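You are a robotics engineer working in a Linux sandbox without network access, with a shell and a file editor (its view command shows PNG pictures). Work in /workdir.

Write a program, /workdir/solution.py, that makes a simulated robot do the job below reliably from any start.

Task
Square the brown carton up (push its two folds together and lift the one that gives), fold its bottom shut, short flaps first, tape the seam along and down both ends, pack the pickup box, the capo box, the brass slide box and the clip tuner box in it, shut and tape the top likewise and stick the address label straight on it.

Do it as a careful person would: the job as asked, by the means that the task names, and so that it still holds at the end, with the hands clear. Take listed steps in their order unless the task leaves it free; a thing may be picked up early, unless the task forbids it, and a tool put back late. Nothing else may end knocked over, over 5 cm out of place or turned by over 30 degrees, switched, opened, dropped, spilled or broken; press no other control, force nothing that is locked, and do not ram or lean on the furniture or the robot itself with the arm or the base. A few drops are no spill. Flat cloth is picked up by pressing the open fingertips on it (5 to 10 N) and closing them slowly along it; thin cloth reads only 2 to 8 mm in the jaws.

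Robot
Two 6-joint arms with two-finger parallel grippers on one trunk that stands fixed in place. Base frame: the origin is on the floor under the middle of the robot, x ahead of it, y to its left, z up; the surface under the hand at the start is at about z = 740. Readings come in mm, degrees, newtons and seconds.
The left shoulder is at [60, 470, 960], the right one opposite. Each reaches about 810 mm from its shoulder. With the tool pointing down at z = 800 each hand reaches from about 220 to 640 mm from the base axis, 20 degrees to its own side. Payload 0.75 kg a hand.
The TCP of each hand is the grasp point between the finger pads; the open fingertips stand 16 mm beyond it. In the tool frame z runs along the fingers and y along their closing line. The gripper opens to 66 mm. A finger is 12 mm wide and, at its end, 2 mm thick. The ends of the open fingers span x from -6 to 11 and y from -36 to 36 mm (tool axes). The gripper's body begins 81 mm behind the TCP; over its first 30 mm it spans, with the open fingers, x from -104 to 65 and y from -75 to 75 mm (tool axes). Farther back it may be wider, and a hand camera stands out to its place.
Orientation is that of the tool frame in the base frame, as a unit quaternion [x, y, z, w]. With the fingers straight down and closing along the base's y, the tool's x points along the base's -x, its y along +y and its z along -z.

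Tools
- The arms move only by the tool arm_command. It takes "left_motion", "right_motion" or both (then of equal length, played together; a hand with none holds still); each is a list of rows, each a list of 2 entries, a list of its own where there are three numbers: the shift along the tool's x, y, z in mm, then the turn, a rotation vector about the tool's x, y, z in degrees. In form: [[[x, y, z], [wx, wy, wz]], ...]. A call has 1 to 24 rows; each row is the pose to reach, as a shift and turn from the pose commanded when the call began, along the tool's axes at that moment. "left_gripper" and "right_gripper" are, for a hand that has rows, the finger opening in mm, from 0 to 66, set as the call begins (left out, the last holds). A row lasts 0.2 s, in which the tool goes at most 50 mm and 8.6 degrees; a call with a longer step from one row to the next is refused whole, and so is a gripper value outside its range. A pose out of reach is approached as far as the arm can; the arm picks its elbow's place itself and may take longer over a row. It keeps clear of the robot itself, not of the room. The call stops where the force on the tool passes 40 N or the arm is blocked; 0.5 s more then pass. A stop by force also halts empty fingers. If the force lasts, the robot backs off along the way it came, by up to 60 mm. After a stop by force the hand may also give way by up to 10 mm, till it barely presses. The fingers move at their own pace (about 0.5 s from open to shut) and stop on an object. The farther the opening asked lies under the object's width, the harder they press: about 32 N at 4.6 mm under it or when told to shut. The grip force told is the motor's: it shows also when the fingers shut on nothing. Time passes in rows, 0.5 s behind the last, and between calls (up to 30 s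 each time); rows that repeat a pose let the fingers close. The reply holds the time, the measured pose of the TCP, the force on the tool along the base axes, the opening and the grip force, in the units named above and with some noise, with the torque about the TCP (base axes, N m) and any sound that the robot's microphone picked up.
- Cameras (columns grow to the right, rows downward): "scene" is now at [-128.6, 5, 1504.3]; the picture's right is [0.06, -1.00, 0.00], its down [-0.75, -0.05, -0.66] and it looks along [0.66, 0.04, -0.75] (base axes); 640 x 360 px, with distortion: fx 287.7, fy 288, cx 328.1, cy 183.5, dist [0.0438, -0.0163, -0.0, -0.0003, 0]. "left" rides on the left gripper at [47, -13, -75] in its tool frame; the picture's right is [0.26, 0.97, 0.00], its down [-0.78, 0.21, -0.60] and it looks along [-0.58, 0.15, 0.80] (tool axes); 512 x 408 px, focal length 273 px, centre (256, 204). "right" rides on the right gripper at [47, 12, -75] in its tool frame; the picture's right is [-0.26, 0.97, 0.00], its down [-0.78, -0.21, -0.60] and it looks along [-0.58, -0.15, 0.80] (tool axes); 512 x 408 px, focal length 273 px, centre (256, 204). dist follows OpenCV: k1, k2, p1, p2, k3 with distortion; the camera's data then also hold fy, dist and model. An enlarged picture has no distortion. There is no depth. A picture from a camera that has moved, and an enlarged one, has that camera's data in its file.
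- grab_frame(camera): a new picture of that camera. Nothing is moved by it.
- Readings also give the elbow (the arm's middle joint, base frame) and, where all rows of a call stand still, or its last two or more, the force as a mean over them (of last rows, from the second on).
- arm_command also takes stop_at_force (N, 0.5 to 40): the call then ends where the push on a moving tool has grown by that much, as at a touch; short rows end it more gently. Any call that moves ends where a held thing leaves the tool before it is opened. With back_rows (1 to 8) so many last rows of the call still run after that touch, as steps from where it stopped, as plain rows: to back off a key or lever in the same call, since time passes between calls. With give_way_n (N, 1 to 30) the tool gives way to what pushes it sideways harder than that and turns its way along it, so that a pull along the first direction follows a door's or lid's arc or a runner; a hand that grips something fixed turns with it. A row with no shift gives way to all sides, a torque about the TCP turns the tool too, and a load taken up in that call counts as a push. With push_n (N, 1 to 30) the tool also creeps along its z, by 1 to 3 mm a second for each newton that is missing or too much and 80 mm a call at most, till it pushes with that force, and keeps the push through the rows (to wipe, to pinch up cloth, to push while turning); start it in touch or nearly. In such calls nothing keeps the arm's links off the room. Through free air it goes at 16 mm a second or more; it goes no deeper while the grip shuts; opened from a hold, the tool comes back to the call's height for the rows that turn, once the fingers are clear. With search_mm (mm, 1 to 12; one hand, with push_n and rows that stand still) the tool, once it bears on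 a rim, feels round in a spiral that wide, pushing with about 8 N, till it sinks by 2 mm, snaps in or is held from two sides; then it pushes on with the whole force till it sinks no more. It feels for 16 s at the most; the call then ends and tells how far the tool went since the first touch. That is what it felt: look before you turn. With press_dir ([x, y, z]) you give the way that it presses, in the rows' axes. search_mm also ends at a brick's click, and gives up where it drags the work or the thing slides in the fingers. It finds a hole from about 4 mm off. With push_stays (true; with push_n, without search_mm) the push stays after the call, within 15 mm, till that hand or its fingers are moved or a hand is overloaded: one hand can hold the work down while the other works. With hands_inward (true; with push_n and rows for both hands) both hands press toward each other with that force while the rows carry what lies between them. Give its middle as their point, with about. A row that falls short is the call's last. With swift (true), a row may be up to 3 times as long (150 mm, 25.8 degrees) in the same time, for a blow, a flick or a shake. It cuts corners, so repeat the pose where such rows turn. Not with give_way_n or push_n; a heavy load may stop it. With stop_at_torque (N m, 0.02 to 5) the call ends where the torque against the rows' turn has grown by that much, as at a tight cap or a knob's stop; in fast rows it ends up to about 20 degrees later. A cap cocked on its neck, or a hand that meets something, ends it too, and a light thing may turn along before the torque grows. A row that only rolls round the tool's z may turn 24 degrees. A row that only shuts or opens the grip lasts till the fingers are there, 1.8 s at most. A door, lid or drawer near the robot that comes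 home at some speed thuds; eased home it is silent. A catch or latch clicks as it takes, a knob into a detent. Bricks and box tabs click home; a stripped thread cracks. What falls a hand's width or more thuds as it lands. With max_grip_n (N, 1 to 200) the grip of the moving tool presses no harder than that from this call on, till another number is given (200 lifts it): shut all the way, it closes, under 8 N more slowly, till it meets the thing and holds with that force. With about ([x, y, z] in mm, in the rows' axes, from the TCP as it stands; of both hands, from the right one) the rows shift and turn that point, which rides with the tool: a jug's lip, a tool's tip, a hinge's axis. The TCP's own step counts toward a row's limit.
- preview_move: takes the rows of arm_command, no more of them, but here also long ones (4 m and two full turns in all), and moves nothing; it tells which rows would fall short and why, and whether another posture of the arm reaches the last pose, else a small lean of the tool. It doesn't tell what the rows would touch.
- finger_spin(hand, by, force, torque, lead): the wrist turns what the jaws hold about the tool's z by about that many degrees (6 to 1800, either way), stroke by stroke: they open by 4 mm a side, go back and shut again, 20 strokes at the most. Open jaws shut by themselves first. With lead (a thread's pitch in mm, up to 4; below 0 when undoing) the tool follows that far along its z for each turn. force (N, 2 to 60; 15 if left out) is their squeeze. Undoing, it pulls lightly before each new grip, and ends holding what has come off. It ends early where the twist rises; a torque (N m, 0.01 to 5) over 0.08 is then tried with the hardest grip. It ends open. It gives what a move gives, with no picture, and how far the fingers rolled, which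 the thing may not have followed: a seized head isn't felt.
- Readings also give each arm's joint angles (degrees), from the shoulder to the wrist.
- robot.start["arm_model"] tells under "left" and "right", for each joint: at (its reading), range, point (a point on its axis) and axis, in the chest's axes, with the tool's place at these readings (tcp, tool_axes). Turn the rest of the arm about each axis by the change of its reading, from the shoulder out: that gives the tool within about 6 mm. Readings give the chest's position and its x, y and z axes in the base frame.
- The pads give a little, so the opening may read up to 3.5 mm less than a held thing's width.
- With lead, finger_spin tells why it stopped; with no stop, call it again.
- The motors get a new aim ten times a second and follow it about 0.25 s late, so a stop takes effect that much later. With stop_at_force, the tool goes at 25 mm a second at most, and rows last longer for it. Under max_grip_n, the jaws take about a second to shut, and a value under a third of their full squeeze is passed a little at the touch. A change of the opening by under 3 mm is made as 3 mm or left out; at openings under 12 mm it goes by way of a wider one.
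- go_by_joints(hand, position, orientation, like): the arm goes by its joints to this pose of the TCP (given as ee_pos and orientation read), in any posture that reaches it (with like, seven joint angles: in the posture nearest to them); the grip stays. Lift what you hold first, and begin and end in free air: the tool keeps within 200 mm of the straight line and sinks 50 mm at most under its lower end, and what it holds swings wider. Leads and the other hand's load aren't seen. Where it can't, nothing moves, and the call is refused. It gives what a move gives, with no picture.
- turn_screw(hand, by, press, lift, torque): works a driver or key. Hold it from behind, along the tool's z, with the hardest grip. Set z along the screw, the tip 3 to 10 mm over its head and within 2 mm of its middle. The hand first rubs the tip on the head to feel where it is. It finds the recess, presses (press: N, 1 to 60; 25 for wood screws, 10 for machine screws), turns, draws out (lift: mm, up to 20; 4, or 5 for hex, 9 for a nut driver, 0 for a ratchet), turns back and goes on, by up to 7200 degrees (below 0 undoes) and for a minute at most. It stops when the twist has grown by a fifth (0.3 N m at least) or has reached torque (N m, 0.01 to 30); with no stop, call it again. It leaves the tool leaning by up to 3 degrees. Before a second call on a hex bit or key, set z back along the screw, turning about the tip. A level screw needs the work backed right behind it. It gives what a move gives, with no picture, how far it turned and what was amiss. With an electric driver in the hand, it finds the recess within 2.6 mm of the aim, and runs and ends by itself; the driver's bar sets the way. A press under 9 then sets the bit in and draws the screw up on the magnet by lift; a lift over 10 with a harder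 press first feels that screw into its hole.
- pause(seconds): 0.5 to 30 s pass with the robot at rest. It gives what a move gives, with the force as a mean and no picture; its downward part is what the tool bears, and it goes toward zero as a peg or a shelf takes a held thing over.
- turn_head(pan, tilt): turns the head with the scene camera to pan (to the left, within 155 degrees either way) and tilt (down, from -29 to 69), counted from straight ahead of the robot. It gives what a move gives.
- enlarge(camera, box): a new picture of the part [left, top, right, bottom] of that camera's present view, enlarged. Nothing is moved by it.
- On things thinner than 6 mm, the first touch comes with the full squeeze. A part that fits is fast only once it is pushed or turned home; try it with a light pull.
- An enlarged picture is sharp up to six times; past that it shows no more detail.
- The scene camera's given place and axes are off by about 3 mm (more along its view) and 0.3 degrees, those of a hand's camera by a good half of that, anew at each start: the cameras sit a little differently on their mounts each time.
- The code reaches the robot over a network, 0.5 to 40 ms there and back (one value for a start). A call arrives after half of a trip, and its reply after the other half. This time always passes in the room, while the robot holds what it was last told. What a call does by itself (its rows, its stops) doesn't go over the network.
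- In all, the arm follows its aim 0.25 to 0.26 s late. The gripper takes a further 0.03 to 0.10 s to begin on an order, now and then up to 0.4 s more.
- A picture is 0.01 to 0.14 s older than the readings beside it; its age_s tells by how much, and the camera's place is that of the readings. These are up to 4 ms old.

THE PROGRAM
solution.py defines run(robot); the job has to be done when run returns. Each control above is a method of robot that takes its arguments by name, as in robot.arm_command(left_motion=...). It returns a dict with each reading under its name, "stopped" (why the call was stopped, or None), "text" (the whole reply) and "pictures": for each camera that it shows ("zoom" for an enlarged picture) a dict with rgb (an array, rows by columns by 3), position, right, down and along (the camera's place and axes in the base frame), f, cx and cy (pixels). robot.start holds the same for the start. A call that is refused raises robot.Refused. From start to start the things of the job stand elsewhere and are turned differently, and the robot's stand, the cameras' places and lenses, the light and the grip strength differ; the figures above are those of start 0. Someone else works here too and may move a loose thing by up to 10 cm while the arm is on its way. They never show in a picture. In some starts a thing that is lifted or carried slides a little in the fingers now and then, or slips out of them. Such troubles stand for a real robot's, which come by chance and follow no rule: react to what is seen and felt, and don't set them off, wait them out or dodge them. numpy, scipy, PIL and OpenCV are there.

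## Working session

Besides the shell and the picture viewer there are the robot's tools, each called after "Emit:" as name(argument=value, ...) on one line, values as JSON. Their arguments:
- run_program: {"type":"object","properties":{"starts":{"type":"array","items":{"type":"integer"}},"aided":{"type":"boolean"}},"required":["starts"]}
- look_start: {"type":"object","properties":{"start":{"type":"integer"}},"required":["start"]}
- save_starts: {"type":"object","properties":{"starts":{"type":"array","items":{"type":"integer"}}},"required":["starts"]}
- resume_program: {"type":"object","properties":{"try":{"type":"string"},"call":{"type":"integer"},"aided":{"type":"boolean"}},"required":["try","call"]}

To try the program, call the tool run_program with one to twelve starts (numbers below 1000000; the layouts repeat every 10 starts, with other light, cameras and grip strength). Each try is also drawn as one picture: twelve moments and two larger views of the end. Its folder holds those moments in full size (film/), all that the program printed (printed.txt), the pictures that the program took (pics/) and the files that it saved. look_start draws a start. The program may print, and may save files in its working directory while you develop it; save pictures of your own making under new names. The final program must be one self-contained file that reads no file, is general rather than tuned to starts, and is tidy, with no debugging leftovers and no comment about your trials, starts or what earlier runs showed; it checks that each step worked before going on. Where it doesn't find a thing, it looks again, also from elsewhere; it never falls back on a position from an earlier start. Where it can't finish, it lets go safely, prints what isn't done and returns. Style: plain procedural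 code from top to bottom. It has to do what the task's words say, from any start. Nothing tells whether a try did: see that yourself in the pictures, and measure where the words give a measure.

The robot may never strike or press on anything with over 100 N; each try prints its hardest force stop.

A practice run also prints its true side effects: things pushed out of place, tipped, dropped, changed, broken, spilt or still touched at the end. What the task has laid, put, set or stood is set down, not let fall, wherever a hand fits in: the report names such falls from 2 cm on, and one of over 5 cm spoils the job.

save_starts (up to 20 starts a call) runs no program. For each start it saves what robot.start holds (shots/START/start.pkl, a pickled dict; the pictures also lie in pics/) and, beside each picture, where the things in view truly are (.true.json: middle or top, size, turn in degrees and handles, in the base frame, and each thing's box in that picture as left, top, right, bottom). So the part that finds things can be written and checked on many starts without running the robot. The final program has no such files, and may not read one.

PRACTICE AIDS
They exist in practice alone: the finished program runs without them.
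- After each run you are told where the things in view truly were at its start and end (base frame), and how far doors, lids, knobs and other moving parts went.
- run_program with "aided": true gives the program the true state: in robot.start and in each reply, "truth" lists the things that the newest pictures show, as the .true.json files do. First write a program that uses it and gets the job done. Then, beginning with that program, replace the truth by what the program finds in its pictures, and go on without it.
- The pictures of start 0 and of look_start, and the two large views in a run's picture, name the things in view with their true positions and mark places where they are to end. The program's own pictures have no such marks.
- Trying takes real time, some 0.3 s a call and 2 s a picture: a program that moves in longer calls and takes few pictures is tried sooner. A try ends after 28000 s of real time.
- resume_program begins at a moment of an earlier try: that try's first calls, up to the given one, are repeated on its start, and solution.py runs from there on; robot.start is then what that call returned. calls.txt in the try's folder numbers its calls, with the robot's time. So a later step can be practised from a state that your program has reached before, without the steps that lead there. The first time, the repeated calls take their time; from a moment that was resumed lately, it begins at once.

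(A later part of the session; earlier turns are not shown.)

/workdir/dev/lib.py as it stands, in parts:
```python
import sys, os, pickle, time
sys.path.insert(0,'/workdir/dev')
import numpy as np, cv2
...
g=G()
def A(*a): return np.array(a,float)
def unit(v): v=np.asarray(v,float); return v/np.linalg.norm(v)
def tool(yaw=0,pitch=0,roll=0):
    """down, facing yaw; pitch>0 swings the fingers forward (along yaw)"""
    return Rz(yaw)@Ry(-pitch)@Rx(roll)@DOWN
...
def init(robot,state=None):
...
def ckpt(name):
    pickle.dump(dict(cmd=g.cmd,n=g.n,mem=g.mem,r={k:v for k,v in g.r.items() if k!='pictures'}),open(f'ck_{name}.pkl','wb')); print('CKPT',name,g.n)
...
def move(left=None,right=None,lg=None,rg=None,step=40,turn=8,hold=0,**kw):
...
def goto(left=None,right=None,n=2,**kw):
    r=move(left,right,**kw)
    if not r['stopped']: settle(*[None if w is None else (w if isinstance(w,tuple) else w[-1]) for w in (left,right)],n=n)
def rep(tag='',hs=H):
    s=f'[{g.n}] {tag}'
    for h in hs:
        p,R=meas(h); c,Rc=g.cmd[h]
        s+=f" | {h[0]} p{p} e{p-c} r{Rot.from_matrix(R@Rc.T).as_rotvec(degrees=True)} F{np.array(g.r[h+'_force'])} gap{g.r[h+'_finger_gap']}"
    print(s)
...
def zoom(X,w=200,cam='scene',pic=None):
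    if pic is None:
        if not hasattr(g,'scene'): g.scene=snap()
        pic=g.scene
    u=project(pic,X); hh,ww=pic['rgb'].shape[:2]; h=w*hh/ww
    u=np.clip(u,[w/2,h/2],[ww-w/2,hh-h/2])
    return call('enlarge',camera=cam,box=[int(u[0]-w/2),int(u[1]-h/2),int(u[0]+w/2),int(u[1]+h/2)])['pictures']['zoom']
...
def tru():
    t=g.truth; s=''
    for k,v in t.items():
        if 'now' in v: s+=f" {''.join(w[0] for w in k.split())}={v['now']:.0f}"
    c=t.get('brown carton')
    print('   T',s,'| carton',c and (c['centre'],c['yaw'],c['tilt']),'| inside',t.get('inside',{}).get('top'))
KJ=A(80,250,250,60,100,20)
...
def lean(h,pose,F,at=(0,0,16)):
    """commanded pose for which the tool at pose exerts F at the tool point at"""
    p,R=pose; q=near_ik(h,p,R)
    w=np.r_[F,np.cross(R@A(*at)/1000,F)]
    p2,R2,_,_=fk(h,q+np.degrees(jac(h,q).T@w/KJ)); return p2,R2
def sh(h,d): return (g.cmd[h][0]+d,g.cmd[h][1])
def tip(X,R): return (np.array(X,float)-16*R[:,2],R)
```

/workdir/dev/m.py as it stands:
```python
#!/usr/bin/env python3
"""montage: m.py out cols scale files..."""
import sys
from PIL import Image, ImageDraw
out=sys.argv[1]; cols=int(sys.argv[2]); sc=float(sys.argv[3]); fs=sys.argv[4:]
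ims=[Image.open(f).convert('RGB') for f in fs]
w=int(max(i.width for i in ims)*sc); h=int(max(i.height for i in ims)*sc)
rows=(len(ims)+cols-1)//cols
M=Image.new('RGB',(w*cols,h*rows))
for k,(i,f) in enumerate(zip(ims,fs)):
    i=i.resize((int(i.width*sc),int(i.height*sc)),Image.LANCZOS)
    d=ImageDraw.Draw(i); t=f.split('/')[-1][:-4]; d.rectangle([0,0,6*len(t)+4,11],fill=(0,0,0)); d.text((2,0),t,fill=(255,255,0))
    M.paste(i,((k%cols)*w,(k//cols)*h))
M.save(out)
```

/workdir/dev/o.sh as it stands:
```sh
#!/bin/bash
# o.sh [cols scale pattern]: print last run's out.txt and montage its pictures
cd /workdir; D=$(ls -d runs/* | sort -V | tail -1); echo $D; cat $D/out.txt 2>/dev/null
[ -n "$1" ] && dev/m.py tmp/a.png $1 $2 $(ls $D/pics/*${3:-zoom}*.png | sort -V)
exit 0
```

Emit:
resume_program(try="014_start0", call=35, aided=true)

```text
start 0: the program ran to its end; ended at 68 s after 20 calls; force stops 0; side effects: none; picture: runs/015_start0/film.png
truly, at the start (base frame, mm): brown carton middle [452.0, 88.0, 742.0], turned -81.0 degrees; pickup box middle [623.0, 274.0, 758.0], turned -42.0 degrees; brown carton inside top [408.0, 81.0, 828.0], turned -81.0 degrees; capo box middle [549.0, -303.0, 753.0], turned 36.0 degrees; brass slide box middle [365.0, 306.0, 757.0], turned -17.0 degrees; clip tuner box middle [388.0, -270.0, 755.0], turned 7.0 degrees; address label middle [459.0, 448.0, 815.0], turned -105.0 degrees; brown carton back bottom flap middle [385.0, -94.0, 752.0], turned to 0.0 degrees (shut 90.0, open 0.0); brown carton left bottom flap middle [358.0, 109.0, 749.0], turned to 0.0 degrees (shut 90.0, open 0.0); brown carton front bottom flap middle [359.0, 74.0, 742.0], turned to 0.0 degrees (shut 90.0, open 0.0);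 brown carton left wall middle [447.0, 123.0, 749.0], turned to 2.0 degrees (shut 90.0, open 0.0); brown carton back wall middle [477.0, -80.0, 752.0], turned to 178.0 degrees (shut 90.0, open 0.0); label feeder middle [484.0, 441.0, 777.0], turned -105.0 degrees; brown carton left top flap middle [536.0, 136.0, 749.0], turned to 0.0 degrees (shut 90.0, open 0.0); brown carton front top flap middle [545.0, 102.0, 742.0], turned to 0.0 degrees (shut 90.0, open 0.0); brown carton back top flap middle [570.0, -66.0, 752.0], turned to 0.0 degrees (shut 90.0, open 0.0)
truly, at the end (base frame, mm): brown carton middle [448.0, -36.0, 742.0], turned -77.0 degrees; pickup box middle [623.0, 274.0, 758.0], turned -42.0 degrees; capo box middle [549.0, -303.0, 753.0], turned 36.0 degrees; brass slide box middle [353.0, 288.0, 757.0], turned -40.0 degrees; clip tuner box middle [388.0, -270.0, 755.0], turned 7.0 degrees; address label middle [459.0, 448.0, 815.0], turned -105.0 degrees; brown carton right wall middle [480.0, -176.0, 825.0], turned to 74.8 degrees (shut 90.0, open 0.0); brown carton right bottom flap middle [393.0, -197.0, 825.0], turned to -0.0 degrees (shut 90.0, open 0.0); brown carton back wall middle [458.0, -79.0, 910.0], turned to 105.2 degrees (shut 90.0, open 0.0); brown carton right top flap middle [568.0, -156.0, 825.0], turned to -0.0 degrees (shut 90.0, open 0.0); brown carton left wall middle [425.0, 61.0, 826.0], turned to 74.8 degrees (shut 90.0, open 0.0); brown carton back bottom flap middle [366.0, -100.0, 910.0], turned to 0.0 degrees (shut 90.0, open 0.0); brown carton back top flap middle [549.0, -58.0, 910.0], turned to 0.0 degrees (shut 90.0, open 0.0); brown carton left top flap middle [513.0, 81.0, 826.0], turned to 0.0 degrees (shut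 90.0, open 0.0); brown carton left bottom flap middle [338.0, 41.0, 826.0], turned to 0.0 degrees (shut 90.0, open 0.0); red tape gun middle [516.0, -443.0, 769.0], turned 5.0 degrees
truly, parts that move: brown carton back bottom flap turns from 90 (shut) to 0 (open) degrees: 0 at the start, 0 to 0 on the way, 0 at the end; brown carton left bottom flap turns from 90 (shut) to 0 (open) degrees: 0 at the start, 0 to 0 on the way, 0 at the end; brown carton front bottom flap turns from 90 (shut) to 0 (open) degrees: 0 at the start, 0 to 0.4 on the way, 0.4 at the end; brown carton left wall turns from 90 (shut) to 0 (open) degrees: 2 at the start, 2 to 133.3 on the way, 74.8 at the end; brown carton back wall turns from 90 (shut) to 0 (open) degrees: 178 at the start, 46.7 to 178 on the way, 105.2 at the end; brown carton left top flap turns from 90 (shut) to 0 (open) degrees: 0 at the start, 0 to 0 on the way, 0 at the end; brown carton front top flap turns from 90 (shut) to 0 (open) degrees: 0 at the start, 0 to 0.1 on the way, 0.1 at the end; brown carton back top flap turns from 90 (shut) to 0 (open) degrees: 0 at the start, 0 to 0 on the way, 0 at the end
```

```bash
cd /workdir; dev/o.sh 4 0.55 | cut -c1-210
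```

```text
runs/015_start0
   T  rw=94 rbf=-0 rtf=-0 bw=86 lw=94 bbf=0 btf=0 ltf=0 lbf=0 fbf=0 | carton ([444.0, -19.0, 742.0], -78.0, 0) | inside None
[43] on | l p[423.4  78.8 931.1] e[ 3.2 -1.6 11.3] r[-0.9 -1.  -0. ] F[ 0.1 -0.7  7.9] gap60.1 | r p[ 466.3 -142.1  920.7] e[ 2.7 -2.5 -3.9] r[-0.1  0.8 -0.5] F[5.9 4.4 1.2] gap40.0
   T  rw=92 bw=88 lw=92 rbf=-0 rtf=-0 btf=0 bbf=0 ltf=0 lbf=0 fbf=0 | carton ([443.0, -17.0, 742.0], -78.0, 0) | inside None
   T  bw=88 lw=92 btf=0 bbf=0 ltf=0 lbf=0 rw=92 rbf=-0 rtf=-0 ftf=0 | carton ([443.0, -17.0, 742.0], -78.0, 0) | inside None
CKPT held 46
[47] 120 | l p[408.5 150.5 909.5] e[ 4.1 -1.3 10.1] r[-0.3 -1.1  0.2] F[2.5 0.4 9.1] gap60.1
   T  bw=61 lw=119 btf=0 ltf=0 bbf=0 lbf=0 rw=119 rbf=-0 rtf=-0 ftf=0 | carton ([445.0, -20.0, 742.0], -78.0, 0) | inside None
CKPT 120 48
[49] 140 | l p[393.7 194.4 861.8] e[-0.8 -1.4 -1. ] r[ 0.2  0.2 -0. ] F[ 4.8 -4.2 -0.2] gap60.5
   T  lw=133 bw=47 ltf=0 lbf=0 btf=0 bbf=0 rw=133 rbf=-0 rtf=-0 | carton ([446.0, -32.0, 770.0], -77.0, 14) | inside [398.0, -22.0, 854.0]
CKPT 140 50
released from 140
   T  rw=75 rbf=-0 bw=105 rtf=-0 lw=75 bbf=0 btf=0 ltf=0 lbf=0 | carton ([448.0, -36.0, 742.0], -77.0, 0) | inside None
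   T  rw=75 rbf=-0 bw=105 rtf=-0 lw=75 bbf=0 btf=0 ltf=0 lbf=0 | carton ([448.0, -36.0, 742.0], -77.0, 0) | inside None
```

View /workdir/tmp/a.png

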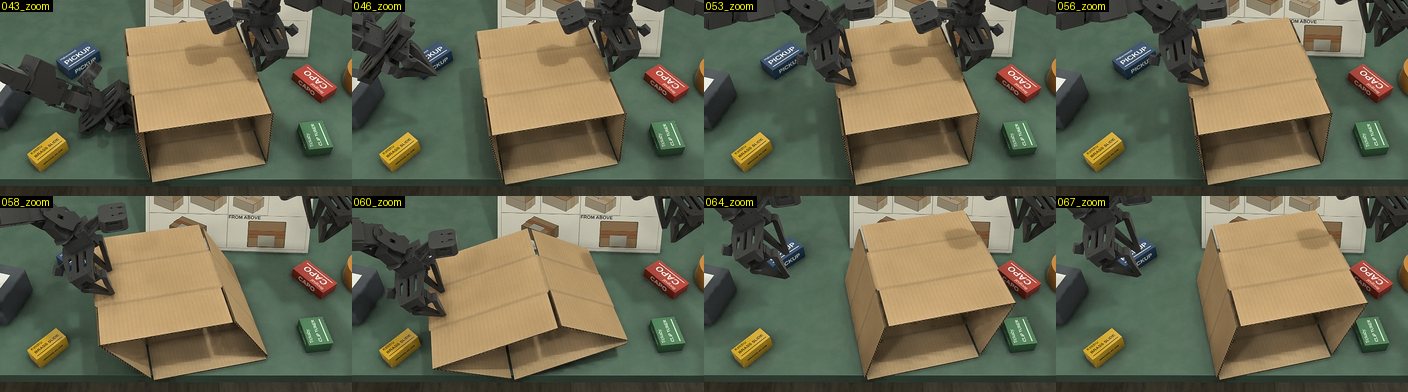

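```bash
cd /workdir
cat > solution.py <<'EOF'
import sys; sys.path.insert(0,'/workdir/dev')
from lib import *
def look(): zoom(A(450,0,850),260); tru()
up=A(0,0,1)
def turn90(C0,C1,u,sgn,lift,F=6,al=35,half=123):
    """carry the carton from centre C0 to C1, turning it by sgn*90 about u (u points to the right)"""
    def poses(C,a,out,F):
        d=Rot.from_rotvec(u*np.radians(a)).apply(-up); w={}
        for h,s in (('left',1),('right',-1)):
            z=s*u*np.cos(np.radians(al))+d*np.sin(np.radians(al)); x=unit(d-z*(d@z)); R=np.column_stack([x,np.cross(z,x),z])
            w[h]=tip(C-s*u*(half+out+3),R)
            if F: w[h]=lean(h,w[h],s*u*F)
        return w
    a0=-sgn*45
    w=poses(C0+up*120,a0,40,0)
    move(**w,lg=66,rg=66)
    goto(**poses(C0,a0,30,0)); look()
    move(**poses(C0,a0,0,F),step=8,hold=2); rep('sq'); look()
    ws=[poses(C0+up*lift*k/4,a0,0,F) for k in range(1,5)]+[poses(C0+up*lift+(C1-C0)*[1,1,0]*k/6,a0+sgn*15*k,0,F) for k in range(1,4)]
    move(**{h:[w[h] for w in ws] for h in H},step=15,turn=5); rep('half'); look()
    ws=[poses(C0+up*lift+(C1-C0)*[1,1,0]*k/6,a0+sgn*15*k,0,F) for k in range(4,7)]
    move(**{h:[w[h] for w in ws] for h in H},step=15,turn=5); rep('turned'); look()
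    move(**poses(C1-up*5,-a0,0,F),step=10,hold=1); rep('down'); look()
    move(**poses(C1,-a0,35,0),step=8); move(**poses(C1+up*100,-a0,70,0)); look()
def run(robot):
    init(robot,('015_start0',55))
    yaw=-77; u=A(np.cos(np.radians(yaw)),np.sin(np.radians(yaw)),0); v=np.cross(up,u)
    L=A(448,-36,743)-120*u
    RL=tool(yaw,40)
    def top(th,dz=0):
        t=np.radians(th); return tip(L+u*(180+170*np.cos(t))+up*(6+170*np.sin(t)+dz),RL)
    move(right=sh('right',up*60+u*80))
    goto(left=top(75,40)); move(left=lean('left',top(75),-6*up),step=8,hold=1); rep('on',['left']); look()
    def sweep(a,b):
        move(left=[lean('left',top(t),-6*up) for t in np.linspace(a,b,int(abs(b-a)/5)+1)[1:]],step=15,hold=1); rep(b,['left']); look()
    sweep(75,148); sweep(148,90); move(left=top(90,50),step=6); look()
    ckpt('square')
    move(left=sh('left',-u*200+up*30))
    c=g.truth['back wall']['centre']; C0=A(c[0],c[1],828)
    turn90(C0,A(430,0,876),u,1,85)
EOF
```

```text
(no output)
```

Emit:
resume_program(try="015_start0", call=55, aided=true)

```text
start 0: the program crashed; ended at 73 s after 4 calls; force stops 0; side effects: none; picture: runs/016_start0/film.png
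truly, at the start (base frame, mm): brown carton middle [452.0, 88.0, 742.0], turned -81.0 degrees; pickup box middle [623.0, 274.0, 758.0], turned -42.0 degrees; brown carton inside top [408.0, 81.0, 828.0], turned -81.0 degrees; capo box middle [549.0, -303.0, 753.0], turned 36.0 degrees; brass slide box middle [365.0, 306.0, 757.0], turned -17.0 degrees; clip tuner box middle [388.0, -270.0, 755.0], turned 7.0 degrees; address label middle [459.0, 448.0, 815.0], turned -105.0 degrees; brown carton back bottom flap middle [385.0, -94.0, 752.0], turned to 0.0 degrees (shut 90.0, open 0.0); brown carton left bottom flap middle [358.0, 109.0, 749.0], turned to 0.0 degrees (shut 90.0, open 0.0); brown carton front bottom flap middle [359.0, 74.0, 742.0], turned to 0.0 degrees (shut 90.0, open 0.0); brown carton left wall middle [447.0, 123.0, 749.0], turned to 2.0 degrees (shut 90.0, open 0.0); brown carton back wall middle [477.0, -80.0, 752.0], turned to 178.0 degrees (shut 90.0, open 0.0); label feeder middle [484.0, 441.0, 777.0], turned -105.0 degrees; brown carton left top flap middle [536.0, 136.0, 749.0], turned to 0.0 degrees (shut 90.0, open 0.0); brown carton front top flap middle [545.0, 102.0, 742.0], turned to 0.0 degrees (shut 90.0, open 0.0); brown carton back top flap middle [570.0, -66.0, 752.0], turned to 0.0 degrees (shut 90.0, open 0.0)
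truly, at the end (base frame, mm): brown carton middle [448.0, -36.0, 742.0], turned -77.0 degrees; pickup box middle [623.0, 274.0, 758.0], turned -42.0 degrees; capo box middle [549.0, -303.0, 753.0], turned 36.0 degrees; brass slide box middle [353.0, 288.0, 757.0], turned -40.0 degrees; clip tuner box middle [388.0, -270.0, 755.0], turned 7.0 degrees; address label middle [459.0, 448.0, 815.0], turned -105.0 degrees; brown carton back wall middle [458.0, -79.0, 910.0], turned to 105.2 degrees (shut 90.0, open 0.0); brown carton back top flap middle [549.0, -58.0, 910.0], turned to 0.0 degrees (shut 90.0, open 0.0); brown carton back bottom flap middle [366.0, -100.0, 910.0], turned to 0.0 degrees (shut 90.0, open 0.0); brown carton right wall middle [480.0, -176.0, 825.0], turned to 74.8 degrees (shut 90.0, open 0.0); brown carton right top flap middle [568.0, -156.0, 825.0], turned to -0.0 degrees (shut 90.0, open 0.0); brown carton right bottom flap middle [393.0, -197.0, 825.0], turned to -0.0 degrees (shut 90.0, open 0.0); brown carton left wall middle [425.0, 61.0, 826.0], turned to 74.8 degrees (shut 90.0, open 0.0); brown carton left top flap middle [513.0, 81.0, 826.0], turned to 0.0 degrees (shut 90.0, open 0.0); brown carton left bottom flap middle [338.0, 41.0, 826.0], turned to 0.0 degrees (shut 90.0, open 0.0); brown carton front top flap middle [539.0, -15.0, 742.0], turned to 0.1 degrees (shut 90.0, open 0.0)
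truly, parts that move: brown carton back bottom flap turns from 90 (shut) to 0 (open) degrees: 0 at the start, 0 to 0 on the way, 0 at the end; brown carton left bottom flap turns from 90 (shut) to 0 (open) degrees: 0 at the start, 0 to 0 on the way, 0 at the end; brown carton front bottom flap turns from 90 (shut) to 0 (open) degrees: 0 at the start, 0 to 0.4 on the way, 0.4 at the end; brown carton left wall turns from 90 (shut) to 0 (open) degrees: 2 at the start, 2 to 133.3 on the way, 74.8 at the end; brown carton back wall turns from 90 (shut) to 0 (open) degrees: 178 at the start, 46.7 to 178 on the way, 105.2 at the end; brown carton left top flap turns from 90 (shut) to 0 (open) degrees: 0 at the start, 0 to 0 on the way, 0 at the end; brown carton front top flap turns from 90 (shut) to 0 (open) degrees: 0 at the start, 0 to 0.1 on the way, 0.1 at the end; brown carton back top flap turns from 90 (shut) to 0 (open) degrees: 0 at the start, 0 to 0 on the way, 0 at the end
Traceback (most recent call last):
  File "solution.py", line 33, in run
    goto(left=top(75,40)); move(left=lean('left',top(75),-6*up),step=8,hold=1); rep('on',['left']); look()
                                     ~~~~^^^^^^^^^^^^^^^^^^^^^^
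  File "/workdir/dev/lib.py", line 132, in lean
    p2,R2,_,_=fk(h,q+np.degrees(jac(h,q).T@w/KJ)); return p2,R2
                                ~~~^^^^^
  File "/workdir/dev/lib.py", line 119, in jac
    p,R,_,_=fk(h,q); J=np.zeros((6,6))
            ~~^^^^^
  File "/workdir/dev/kin.py", line 11, in fk
    if len(q)==7: q=q[[0,1,3,4,5,6]]
       ~~~^^^
TypeError: len() of unsized object
```

```bash
cd /workdir; dev/o.sh 4 0.55 | cut -c1-210
```

```text
runs/016_start0
  NOTE left hand out of reach, approached as far as the arm can : row 9 (row 9: the arm is stretched; short by 33.0 mm and 1.0 degrees)
  NOTE left hand out of reach, approached as far as the arm can : row 1 (row 1: the arm is stretched; short by 34.0 mm and 2.0 degrees)
  NOTE left hand out of reach, approached as far as the arm can : row 1 (row 1: the arm is stretched; short by 31.0 mm and 2.0 degrees)
```

View /workdir/tmp/a.png

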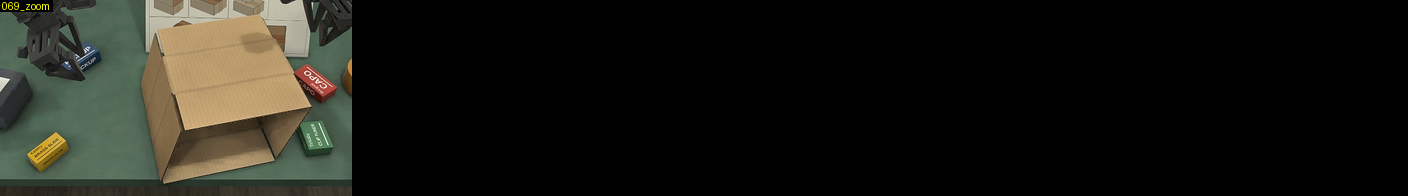

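```bash
cd /workdir; ls; cat dev/lib.py; cat solution.py
```

```text
dev
pics
runs
shots
solution.py
start0
tmp
import sys, os, pickle, time
sys.path.insert(0,'/workdir/dev')
import numpy as np, cv2
from scipy.spatial.transform import Rotation as Rot
from geo import *
from kin import *
np.set_printoptions(precision=1,suppress=True,linewidth=160)
H=('left','right')
DOWN=np.diag([-1.,1,-1])
import builtins
def print(*a):
    with open('out.txt','a') as f: builtins.print(*a,file=f)
class G: pass
g=G()
def A(*a): return np.array(a,float)
def unit(v): v=np.asarray(v,float); return v/np.linalg.norm(v)
def tool(yaw=0,pitch=0,roll=0):
    """down, facing yaw; pitch>0 swings the fingers forward (along yaw)"""
    return Rz(yaw)@Ry(-pitch)@Rx(roll)@DOWN
def call(name,**kw):
    g.n+=1
    r=getattr(g.robot,name)(**kw)
    if 'left_ee_pos' in r: g.r=r
    if 'truth' in r and r['pictures']: g.truth={t['name'].replace('brown carton ',''):t for t in r['truth']}
    return r
def meas(h): return np.array(g.r[h+'_ee_pos']),Rot.from_quat(g.r[h+'_orientation']).as_matrix()
def init(robot,state=None):
    g.robot=robot; g.r=robot.start; g.n=0; g.mem={}
    if 'truth' in robot.start: g.truth={t['name'].replace('brown carton ',''):t for t in robot.start['truth']}
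    if isinstance(state,tuple):
        with open(f'/workdir/runs/{state[0]}/log.pkl','rb') as f:
            while 1:
                try: n,cmd,r=pickle.load(f)
                except EOFError: break
                if n<=state[1]: g.cmd=cmd; g.r=r
        g.n=state[1]
    elif state:
        d=pickle.load(open(state,'rb')); g.cmd=d['cmd']; g.n=d['n']; g.mem=d['mem']; g.r=d['r']
    else: g.cmd={h:meas(h) for h in H}
def ckpt(name):
    pickle.dump(dict(cmd=g.cmd,n=g.n,mem=g.mem,r={k:v for k,v in g.r.items() if k!='pictures'}),open(f'ck_{name}.pkl','wb')); print('CKPT',name,g.n)
def jgo(h,p,R,like=None):
    kw={} if like is None else dict(like=list(map(float,like)))
    r=call('go_by_joints',hand=h,position=list(map(float,p)),orientation=Rot.from_matrix(R).as_quat().tolist(),**kw)
    g.cmd[h]=(np.array(p,float),R); 
    if r['stopped']: print('jgo stopped',r['stopped']); g.cmd[h]=meas(h)
    return r
def move(left=None,right=None,lg=None,rg=None,step=40,turn=8,hold=0,**kw):
    ways={h:([w] if isinstance(w,tuple) else list(w)) for h,w in (('left',left),('right',right)) if w is not None}
    for h,gr in (('left',lg),('right',rg)):
        if gr is not None and h not in ways: ways[h]=[g.cmd[h]]
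    n=max(len(w) for w in ways.values())
    for h in ways: ways[h]=[g.cmd[h]]+ways[h]+[ways[h][-1]]*(n-len(ways[h]))
    rows={h:[] for h in ways}
    for i in range(n):
        k=1; seg={}
        for h,w in ways.items():
            (p0,R0),(p1,R1)=w[i],w[i+1]; p0=np.array(p0,float); p1=np.array(p1,float); rv=Rot.from_matrix(R0.T@R1).as_rotvec()
            seg[h]=(p0,R0,p1,rv); k=max(k,int(np.ceil(np.linalg.norm(p1-p0)/step)),int(np.ceil(np.degrees(np.linalg.norm(rv))/turn)))
        for h,(p0,R0,p1,rv) in seg.items():
            rows[h]+=[(p0+(p1-p0)*j/k,R0@Rot.from_rotvec(rv*j/k).as_matrix()) for j in range(1,k+1)]
    for h in rows: rows[h]+=[rows[h][-1]]*hold
    N=len(next(iter(rows.values())))
    for a in range(0,N,24):
        args=dict(kw)
        for h,rw in rows.items():
            p0,R0=g.cmd[h]
            args[h+'_motion']=[[(R0.T@(p-p0)).tolist(),Rot.from_matrix(R0.T@R).as_rotvec(degrees=True).tolist()] for p,R in rw[a:a+24]]
        if a==0:
            if lg is not None: args['left_gripper']=lg
            if rg is not None: args['right_gripper']=rg
        r=call('arm_command',**args)
        for h,rw in rows.items(): g.cmd[h]=rw[a:a+24][-1]
        if not r['stopped'] and 'push_n' not in kw:
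            with open('log.pkl','ab') as f: pickle.dump((g.n,dict(g.cmd),{k:v for k,v in r.items() if k not in('pictures','text')}),f)
        if r['stopped']:
            print('  STOP',r['stopped'])
            for h in rows: g.cmd[h]=meas(h)
            break
    extra=[k for k in r if not any(k.startswith(x) for x in ('left_','right_','chest','head','time_s','text','stopped','pictures','truth','left joints','right joints','stops so'))]
    for k in extra: print('  NOTE',k,':',r[k])
    return r
def settle(left=None,right=None,n=2,tol=1.0):
    for _ in range(n):
        w={}
        for h,t in (('left',left),('right',right)):
            if t is None: continue
            p,R=meas(h); e=t[0]-p; dR=t[1]@R.T
            if np.linalg.norm(e)>tol or Rot.from_matrix(dR).magnitude()>0.01: w[h]=(g.cmd[h][0]+e,dR@g.cmd[h][1])
        if not w: return
        move(**w)
def goto(left=None,right=None,n=2,**kw):
    r=move(left,right,**kw)
    if not r['stopped']: settle(*[None if w is None else (w if isinstance(w,tuple) else w[-1]) for w in (left,right)],n=n)
def rep(tag='',hs=H):
    s=f'[{g.n}] {tag}'
    for h in hs:
        p,R=meas(h); c,Rc=g.cmd[h]
        s+=f" | {h[0]} p{p} e{p-c} r{Rot.from_matrix(R@Rc.T).as_rotvec(degrees=True)} F{np.array(g.r[h+'_force'])} gap{g.r[h+'_finger_gap']}"
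    print(s)
def snap(cam='scene'): return call('grab_frame',camera=cam)['pictures'][cam]
def zoom(X,w=200,cam='scene',pic=None):
    if pic is None:
        if not hasattr(g,'scene'): g.scene=snap()
        pic=g.scene
    u=project(pic,X); hh,ww=pic['rgb'].shape[:2]; h=w*hh/ww
    u=np.clip(u,[w/2,h/2],[ww-w/2,hh-h/2])
    return call('enlarge',camera=cam,box=[int(u[0]-w/2),int(u[1]-h/2),int(u[0]+w/2),int(u[1]+h/2)])['pictures']['zoom']
def head(pan,tilt):
    call('turn_head',pan=pan,tilt=tilt); g.scene=snap(); return g.scene
def tru():
    t=g.truth; s=''
    for k,v in t.items():
        if 'now' in v: s+=f" {''.join(w[0] for w in k.split())}={v['now']:.0f}"
    c=t.get('brown carton')
    print('   T',s,'| carton',c and (c['centre'],c['yaw'],c['tilt']),'| inside',t.get('inside',{}).get('top'))
KJ=A(80,250,250,60,100,20)
def jac(h,q):
    p,R,_,_=fk(h,q); J=np.zeros((6,6))
    for i in range(6):
        d=np.zeros(6); d[i]=1e-3; p2,R2,_,_=fk(h,q+d)
        J[:3,i]=(p2-p)/1000/np.radians(1e-3); J[3:,i]=Rot.from_matrix(R2@R.T).as_rotvec()/np.radians(1e-3)
    return J
def qnow(h): return np.array(g.r[h+'_joint angles'])[[0,1,3,4,5,6]]
def near_ik(h,p,R):
    c=ik(h,p,R); q=qnow(h)
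    return min(c,key=lambda x:abs(x-q).sum()) if c else None
def lean(h,pose,F,at=(0,0,16)):
    """commanded pose for which the tool at pose exerts F at the tool point at"""
    p,R=pose; q=near_ik(h,p,R)
    w=np.r_[F,np.cross(R@A(*at)/1000,F)]
    p2,R2,_,_=fk(h,q+np.degrees(jac(h,q).T@w/KJ)); return p2,R2
def sh(h,d): return (g.cmd[h][0]+d,g.cmd[h][1])
def tip(X,R): return (np.array(X,float)-16*R[:,2],R)
import sys; sys.path.insert(0,'/workdir/dev')
from lib import *
def look(): zoom(A(450,0,850),260); tru()
up=A(0,0,1)
def turn90(C0,C1,u,sgn,lift,F=6,al=35,half=123):
    """carry the carton from centre C0 to C1, turning it by sgn*90 about u (u points to the right)"""
    def poses(C,a,out,F):
        d=Rot.from_rotvec(u*np.radians(a)).apply(-up); w={}
        for h,s in (('left',1),('right',-1)):
            z=s*u*np.cos(np.radians(al))+d*np.sin(np.radians(al)); x=unit(d-z*(d@z)); R=np.column_stack([x,np.cross(z,x),z])
            w[h]=tip(C-s*u*(half+out+3),R)
            if F: w[h]=lean(h,w[h],s*u*F)
        return w
    a0=-sgn*45
    w=poses(C0+up*120,a0,40,0)
    move(**w,lg=66,rg=66)
    goto(**poses(C0,a0,30,0)); look()
    move(**poses(C0,a0,0,F),step=8,hold=2); rep('sq'); look()
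    ws=[poses(C0+up*lift*k/4,a0,0,F) for k in range(1,5)]+[poses(C0+up*lift+(C1-C0)*[1,1,0]*k/6,a0+sgn*15*k,0,F) for k in range(1,4)]
    move(**{h:[w[h] for w in ws] for h in H},step=15,turn=5); rep('half'); look()
    ws=[poses(C0+up*lift+(C1-C0)*[1,1,0]*k/6,a0+sgn*15*k,0,F) for k in range(4,7)]
    move(**{h:[w[h] for w in ws] for h in H},step=15,turn=5); rep('turned'); look()
    move(**poses(C1-up*5,-a0,0,F),step=10,hold=1); rep('down'); look()
    move(**poses(C1,-a0,35,0),step=8); move(**poses(C1+up*100,-a0,70,0)); look()
def run(robot):
    init(robot,('015_start0',55))
    yaw=-77; u=A(np.cos(np.radians(yaw)),np.sin(np.radians(yaw)),0); v=np.cross(up,u)
    L=A(448,-36,743)-120*u
    RL=tool(yaw,40)
    def top(th,dz=0):
        t=np.radians(th); return tip(L+u*(180+170*np.cos(t))+up*(6+170*np.sin(t)+dz),RL)
    move(right=sh('right',up*60+u*80))
    goto(left=top(75,40)); move(left=lean('left',top(75),-6*up),step=8,hold=1); rep('on',['left']); look()
    def sweep(a,b):
        move(left=[lean('left',top(t),-6*up) for t in np.linspace(a,b,int(abs(b-a)/5)+1)[1:]],step=15,hold=1); rep(b,['left']); look()
    sweep(75,148); sweep(148,90); move(left=top(90,50),step=6); look()
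    ckpt('square')
    move(left=sh('left',-u*200+up*30))
    c=g.truth['back wall']['centre']; C0=A(c[0],c[1],828)
    turn90(C0,A(430,0,876),u,1,85)
```

```bash
cd /workdir; cat dev/kin.py dev/geo.py dev/o.sh dev/m.py; ls runs; ls runs/015_start0; cat shots/0/pics/*scene*.true.json 2>/dev/null | head -100
```

```text
import numpy as np
from scipy.spatial.transform import Rotation as Rot
def Rz(a): return Rot.from_euler('z',a,degrees=True).as_matrix()
def Ry(a): return Rot.from_euler('y',a,degrees=True).as_matrix()
def Rx(a): return Rot.from_euler('x',a,degrees=True).as_matrix()
SG={'left':-1,'right':1}
L1,L2,L3,OFF=305.9,300.0,199.7,11.3
LIM=np.array([[-175,175],[-104,70],[2,178],[-175,175],[-105,126],[-175,175]])
def fk(hand,q):
    q=np.array(q,float)
    if len(q)==7: q=q[[0,1,3,4,5,6]]
    s=SG[hand]; S=np.array([60,-470*s,960.])
    R=Rz(s*q[0]); E=S+R@Ry(q[1]+OFF)@[0,0,L1]
    R=R@Ry(q[1]+q[2]); W=E+R@[0,0,L2]
    R=R@Rz(s*q[3])@Ry(q[4])@Rz(s*q[5])
    return W+R@[0,0,L3],R,E,W
def ik(hand,p,R):
    s=SG[hand]; S=np.array([60,-470*s,960.]); W=np.array(p)-R[:,2]*L3-S
    d=np.linalg.norm(W)
    if d>L1+L2-0.01 : return []
    q1=np.degrees(np.arctan2(W[1],W[0])); el=np.degrees(np.arctan2(np.hypot(W[0],W[1]),W[2]))
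    a=np.degrees(np.arccos(np.clip((L1**2+d*d-L2**2)/(2*L1*d),-1,1))); b=np.degrees(np.arccos(np.clip((L2**2+d*d-L1**2)/(2*L2*d),-1,1)))
    q2=el-a-OFF; q4=el+b-q2
    M=(Rz(q1)@Ry(q2+q4)).T@R
    q6=np.degrees(np.arccos(np.clip(M[2,2],-1,1))); q5=np.degrees(np.arctan2(M[1,2],M[0,2])); q7=np.degrees(np.arctan2(M[2,1],-M[2,0]))
    w=lambda a:(a+180)%360-180
    out=[]
    for c in ((q5,q6,q7),(w(q5+180),-q6,w(q7+180))):
        q=np.array([s*q1,q2,q4,s*c[0],c[1],s*c[2]])
        if np.all(q>=LIM[:,0]) and np.all(q<=LIM[:,1]): out.append(q)
    return out
if __name__=='__main__':
    import pickle
    for s in range(4):
        d=pickle.load(open(f'/workdir/shots/{s}/start.pkl','rb'))
        for h in ('left','right'):
            p,R,E,W=fk(h,d[h+'_joint angles']); Rm=Rot.from_quat(d[h+'_orientation']).as_matrix()
            print(np.round(p-d[h+'_ee_pos'],1),np.round(Rot.from_matrix(Rm.T@R).as_rotvec(degrees=True),1),np.round(E-d[h+'_elbow'],1),np.round(ik(h,d[h+'_ee_pos'],Rm),1),d[h+'_joint angles'])
    p,R,E,W=fk('right',[-15.4, 42.7, 0.0, 65.0, 20.7, 74.7, -91.2]); print(p,Rot.from_matrix(R).as_quat(),'[588.1, -544.9, 861.2] [-0.563, 0.808, 0.12, 0.126]')
import numpy as np, cv2, pickle, json
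from scipy.spatial.transform import Rotation as Rot
def load_pic(path):
    from PIL import Image
    d=json.load(open(path[:-4]+'.json'))
    d={k:(np.array(v,float) if isinstance(v,list) else v) for k,v in d.items()}
    d['rgb']=np.array(Image.open(path).convert('RGB')); return d
def project(pic,X):
    d=np.asarray(X,float)-pic['position']; z=d@pic['along']
    x,y=(d@pic['right'])/z,(d@pic['down'])/z
    if pic.get('dist') is not None:
        k1,k2,p1,p2,k3=pic['dist']; r2=np.minimum(x*x+y*y,3); g=1+k1*r2+k2*r2**2+k3*r2**3
        x,y=x*g+2*p1*x*y+p2*(r2+2*x*x), y*g+p1*(r2+2*y*y)+2*p2*x*y
    return np.stack([pic['cx']+pic['f']*x,pic['cy']+pic.get('fy',pic['f'])*y],-1)
def ray(pic,u):
    u=np.asarray(u,float)
    x=(u[...,0]-pic['cx'])/pic['f']; y=(u[...,1]-pic['cy'])/pic.get('fy',pic['f'])
    if pic.get('dist') is not None:
        k1,k2,p1,p2,k3=pic['dist']; x0,y0=x,y
        for _ in range(8):
            r2=x*x+y*y; g=1+k1*r2+k2*r2**2+k3*r2**3
            x,y=(x0-2*p1*x*y-p2*(r2+2*x*x))/g,(y0-p1*(r2+2*y*y)-2*p2*x*y)/g
    return x[...,None]*pic['right']+y[...,None]*pic['down']+pic['along']
def onplane(pic,u,z):
    d=ray(pic,u); return pic['position']+d*((z-pic['position'][2])/d[...,2])[...,None]
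def top(pic,z,xr,yr,res):
    xs=np.arange(xr[1],xr[0],-res); ys=np.arange(yr[1],yr[0],-res)
    X,Y=np.meshgrid(xs,ys,indexing='ij'); u=project(pic,np.stack([X,Y,np.full_like(X,z)],-1).astype(float)).astype(np.float32)
    return cv2.remap(pic['rgb'],u[...,0],u[...,1],cv2.INTER_CUBIC)
#!/bin/bash
# o.sh [cols scale pattern]: print last run's out.txt and montage its pictures
cd /workdir; D=$(ls -d runs/* | sort -V | tail -1); echo $D; cat $D/out.txt 2>/dev/null
[ -n "$1" ] && dev/m.py tmp/a.png $1 $2 $(ls $D/pics/*${3:-zoom}*.png | sort -V)
exit 0
#!/usr/bin/env python3
"""montage: m.py out cols scale files..."""
import sys
from PIL import Image, ImageDraw
out=sys.argv[1]; cols=int(sys.argv[2]); sc=float(sys.argv[3]); fs=sys.argv[4:]
ims=[Image.open(f).convert('RGB') for f in fs]
w=int(max(i.width for i in ims)*sc); h=int(max(i.height for i in ims)*sc)
rows=(len(ims)+cols-1)//cols
M=Image.new('RGB',(w*cols,h*rows))
for k,(i,f) in enumerate(zip(ims,fs)):
    i=i.resize((int(i.width*sc),int(i.height*sc)),Image.LANCZOS)
    d=ImageDraw.Draw(i); t=f.split('/')[-1][:-4]; d.rectangle([0,0,6*len(t)+4,11],fill=(0,0,0)); d.text((2,0),t,fill=(255,255,0))
    M.paste(i,((k%cols)*w,(k//cols)*h))
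M.save(out)
002_start0
003_start0
004_start0
005_start3
006_start3
007_start3
008_start3
009_start3
010_start0
011_start0
012_start0
013_start0
014_start0
015_start0
016_start0
calls.txt
ck_120.pkl
ck_140.pkl
ck_held.pkl
film
film.png
log.pkl
out.txt
pics
printed.txt
solution.py
{"time_s": 0.0, "things": [{"name": "brown carton", "centre": [452.0, 88.0, 742.0], "size": [240.0, 101.0, 4.0], "yaw": -81.0, "tilt": 0, "foot_top_z": [740.0, 743.0]}, {"name": "pickup box", "centre": [623.0, 274.0, 758.0], "size": [95.0, 54.0, 36.0], "yaw": -42.0, "tilt": 0, "foot_top_z": [740.0, 776.0], "box": [256, 149, 284, 175]}, {"name": "brown carton inside", "top": [408.0, 81.0, 828.0], "size": [228.0, 158.0], "yaw": -81.0}, {"name": "capo box", "centre": [549.0, -303.0, 753.0], "size": [95.0, 50.0, 26.0], "yaw": 36.0, "tilt": 0, "foot_top_z": [740.0, 766.0], "box": [415, 171, 447, 200]}, {"name": "brass slide box", "centre": [365.0, 306.0, 757.0], "size": [72.0, 34.0, 34.0], "yaw": -17.0, "tilt": 0, "foot_top_z": [740.0, 774.0], "box": [231, 206, 255, 232]}, {"name": "clip tuner box", "centre": [388.0, -270.0, 755.0], "size": [68.0, 52.0, 30.0], "yaw": 7.0, "tilt": 0, "foot_top_z": [740.0, 770.0], "box": [417, 211, 441, 236]}, {"name": "address label", "centre": [459.0, 448.0, 815.0], "size": [76.0, 114.0, 0.0], "yaw": -105.0, "tilt": 0, "foot_top_z": [814.0, 816.0], "box": [181, 167, 223, 198]}, {"name": "brown carton back bottom flap", "centre": [385.0, -94.0, 752.0], "handles": [[356.0, -138.0, 752.0]], "moves": "turns", "axis": [0.15, -0.99, 0.0], "pivot": [427.0, -88.0, 752.0], "now": 0.0, "shut_open": [90.0, 0.0], "box": [333, 208, 412, 236]}, {"name": "brown carton left bottom flap", "centre": [358.0, 109.0, 749.0], "handles": [[328.0, 77.0, 750.0]], "moves": "turns", "axis": [0.15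, -0.99, 0.03], "pivot": [401.0, 116.0, 749.0], "now": 0.0, "shut_open": [90.0, 0.0], "box": [279, 212, 333, 240]}, {"name": "brown carton front bottom flap", "centre": [359.0, 74.0, 742.0], "handles": [[319.0, 107.0, 742.0]], "moves": "turns", "axis": [-0.15, 0.99, 0.0], "pivot": [402.0, 80.0, 742.0], "now": 0.0, "shut_open": [90.0, 0.0], "box": [279, 214, 356, 243]}, {"name": "brown carton left wall", "centre": [447.0, 123.0, 749.0], "moves": "turns", "axis": [-0.99, -0.15, 0.0], "pivot": [459.0, 39.0, 750.0], "now": 2.0, "shut_open": [90.0, 0.0], "box": [278, 190, 331, 218]}, {"name": "brown carton back wall", "centre": [477.0, -80.0, 752.0], "moves": "turns", "axis": [-0.99, -0.15, 0.0], "pivot": [495.0, -199.0, 750.0], "now": 178.0, "shut_open": [90.0, 0.0], "box": [329, 185, 405, 214]}, {"name": "label feeder", "centre": [484.0, 441.0, 777.0], "size": [120.0, 118.0, 75.0], "yaw": -105.0, "tilt": 0, "foot_top_z": [740.0, 815.0], "box": [183, 161, 238, 206]}, {"name": "brown carton left top flap", "centre": [536.0, 136.0, 749.0], "handles": [[570.0, 141.0, 749.0]], "moves": "turns", "axis": [-0.15, 0.99, -0.03], "pivot": [493.0, 130.0, 749.0], "now": 0.0, "shut_open": [90.0, 0.0], "box": [280, 171, 328, 194]}, {"name": "brown carton front top flap", "centre": [545.0, 102.0, 742.0], "handles": [[579.0, 107.0, 742.0]], "moves": "turns", "axis": [0.15, -0.99, 0.0], "pivot": [502.0, 95.0, 742.0], "now": 0.0, "shut_open": [90.0, 0.0], "box": [326, 173, 330, 190]}, {"name": "brown carton back top flap", "centre": [570.0, -66.0, 752.0], "handles": [[605.0, -61.0, 752.0]], "moves": "turns", "axis": [-0.15, 0.99, 0.0], "pivot": [528.0, -72.0, 752.0], "now": 0.0, "shut_open": [90.0, 0.0], "box": [328, 171, 388, 188]}]}
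```

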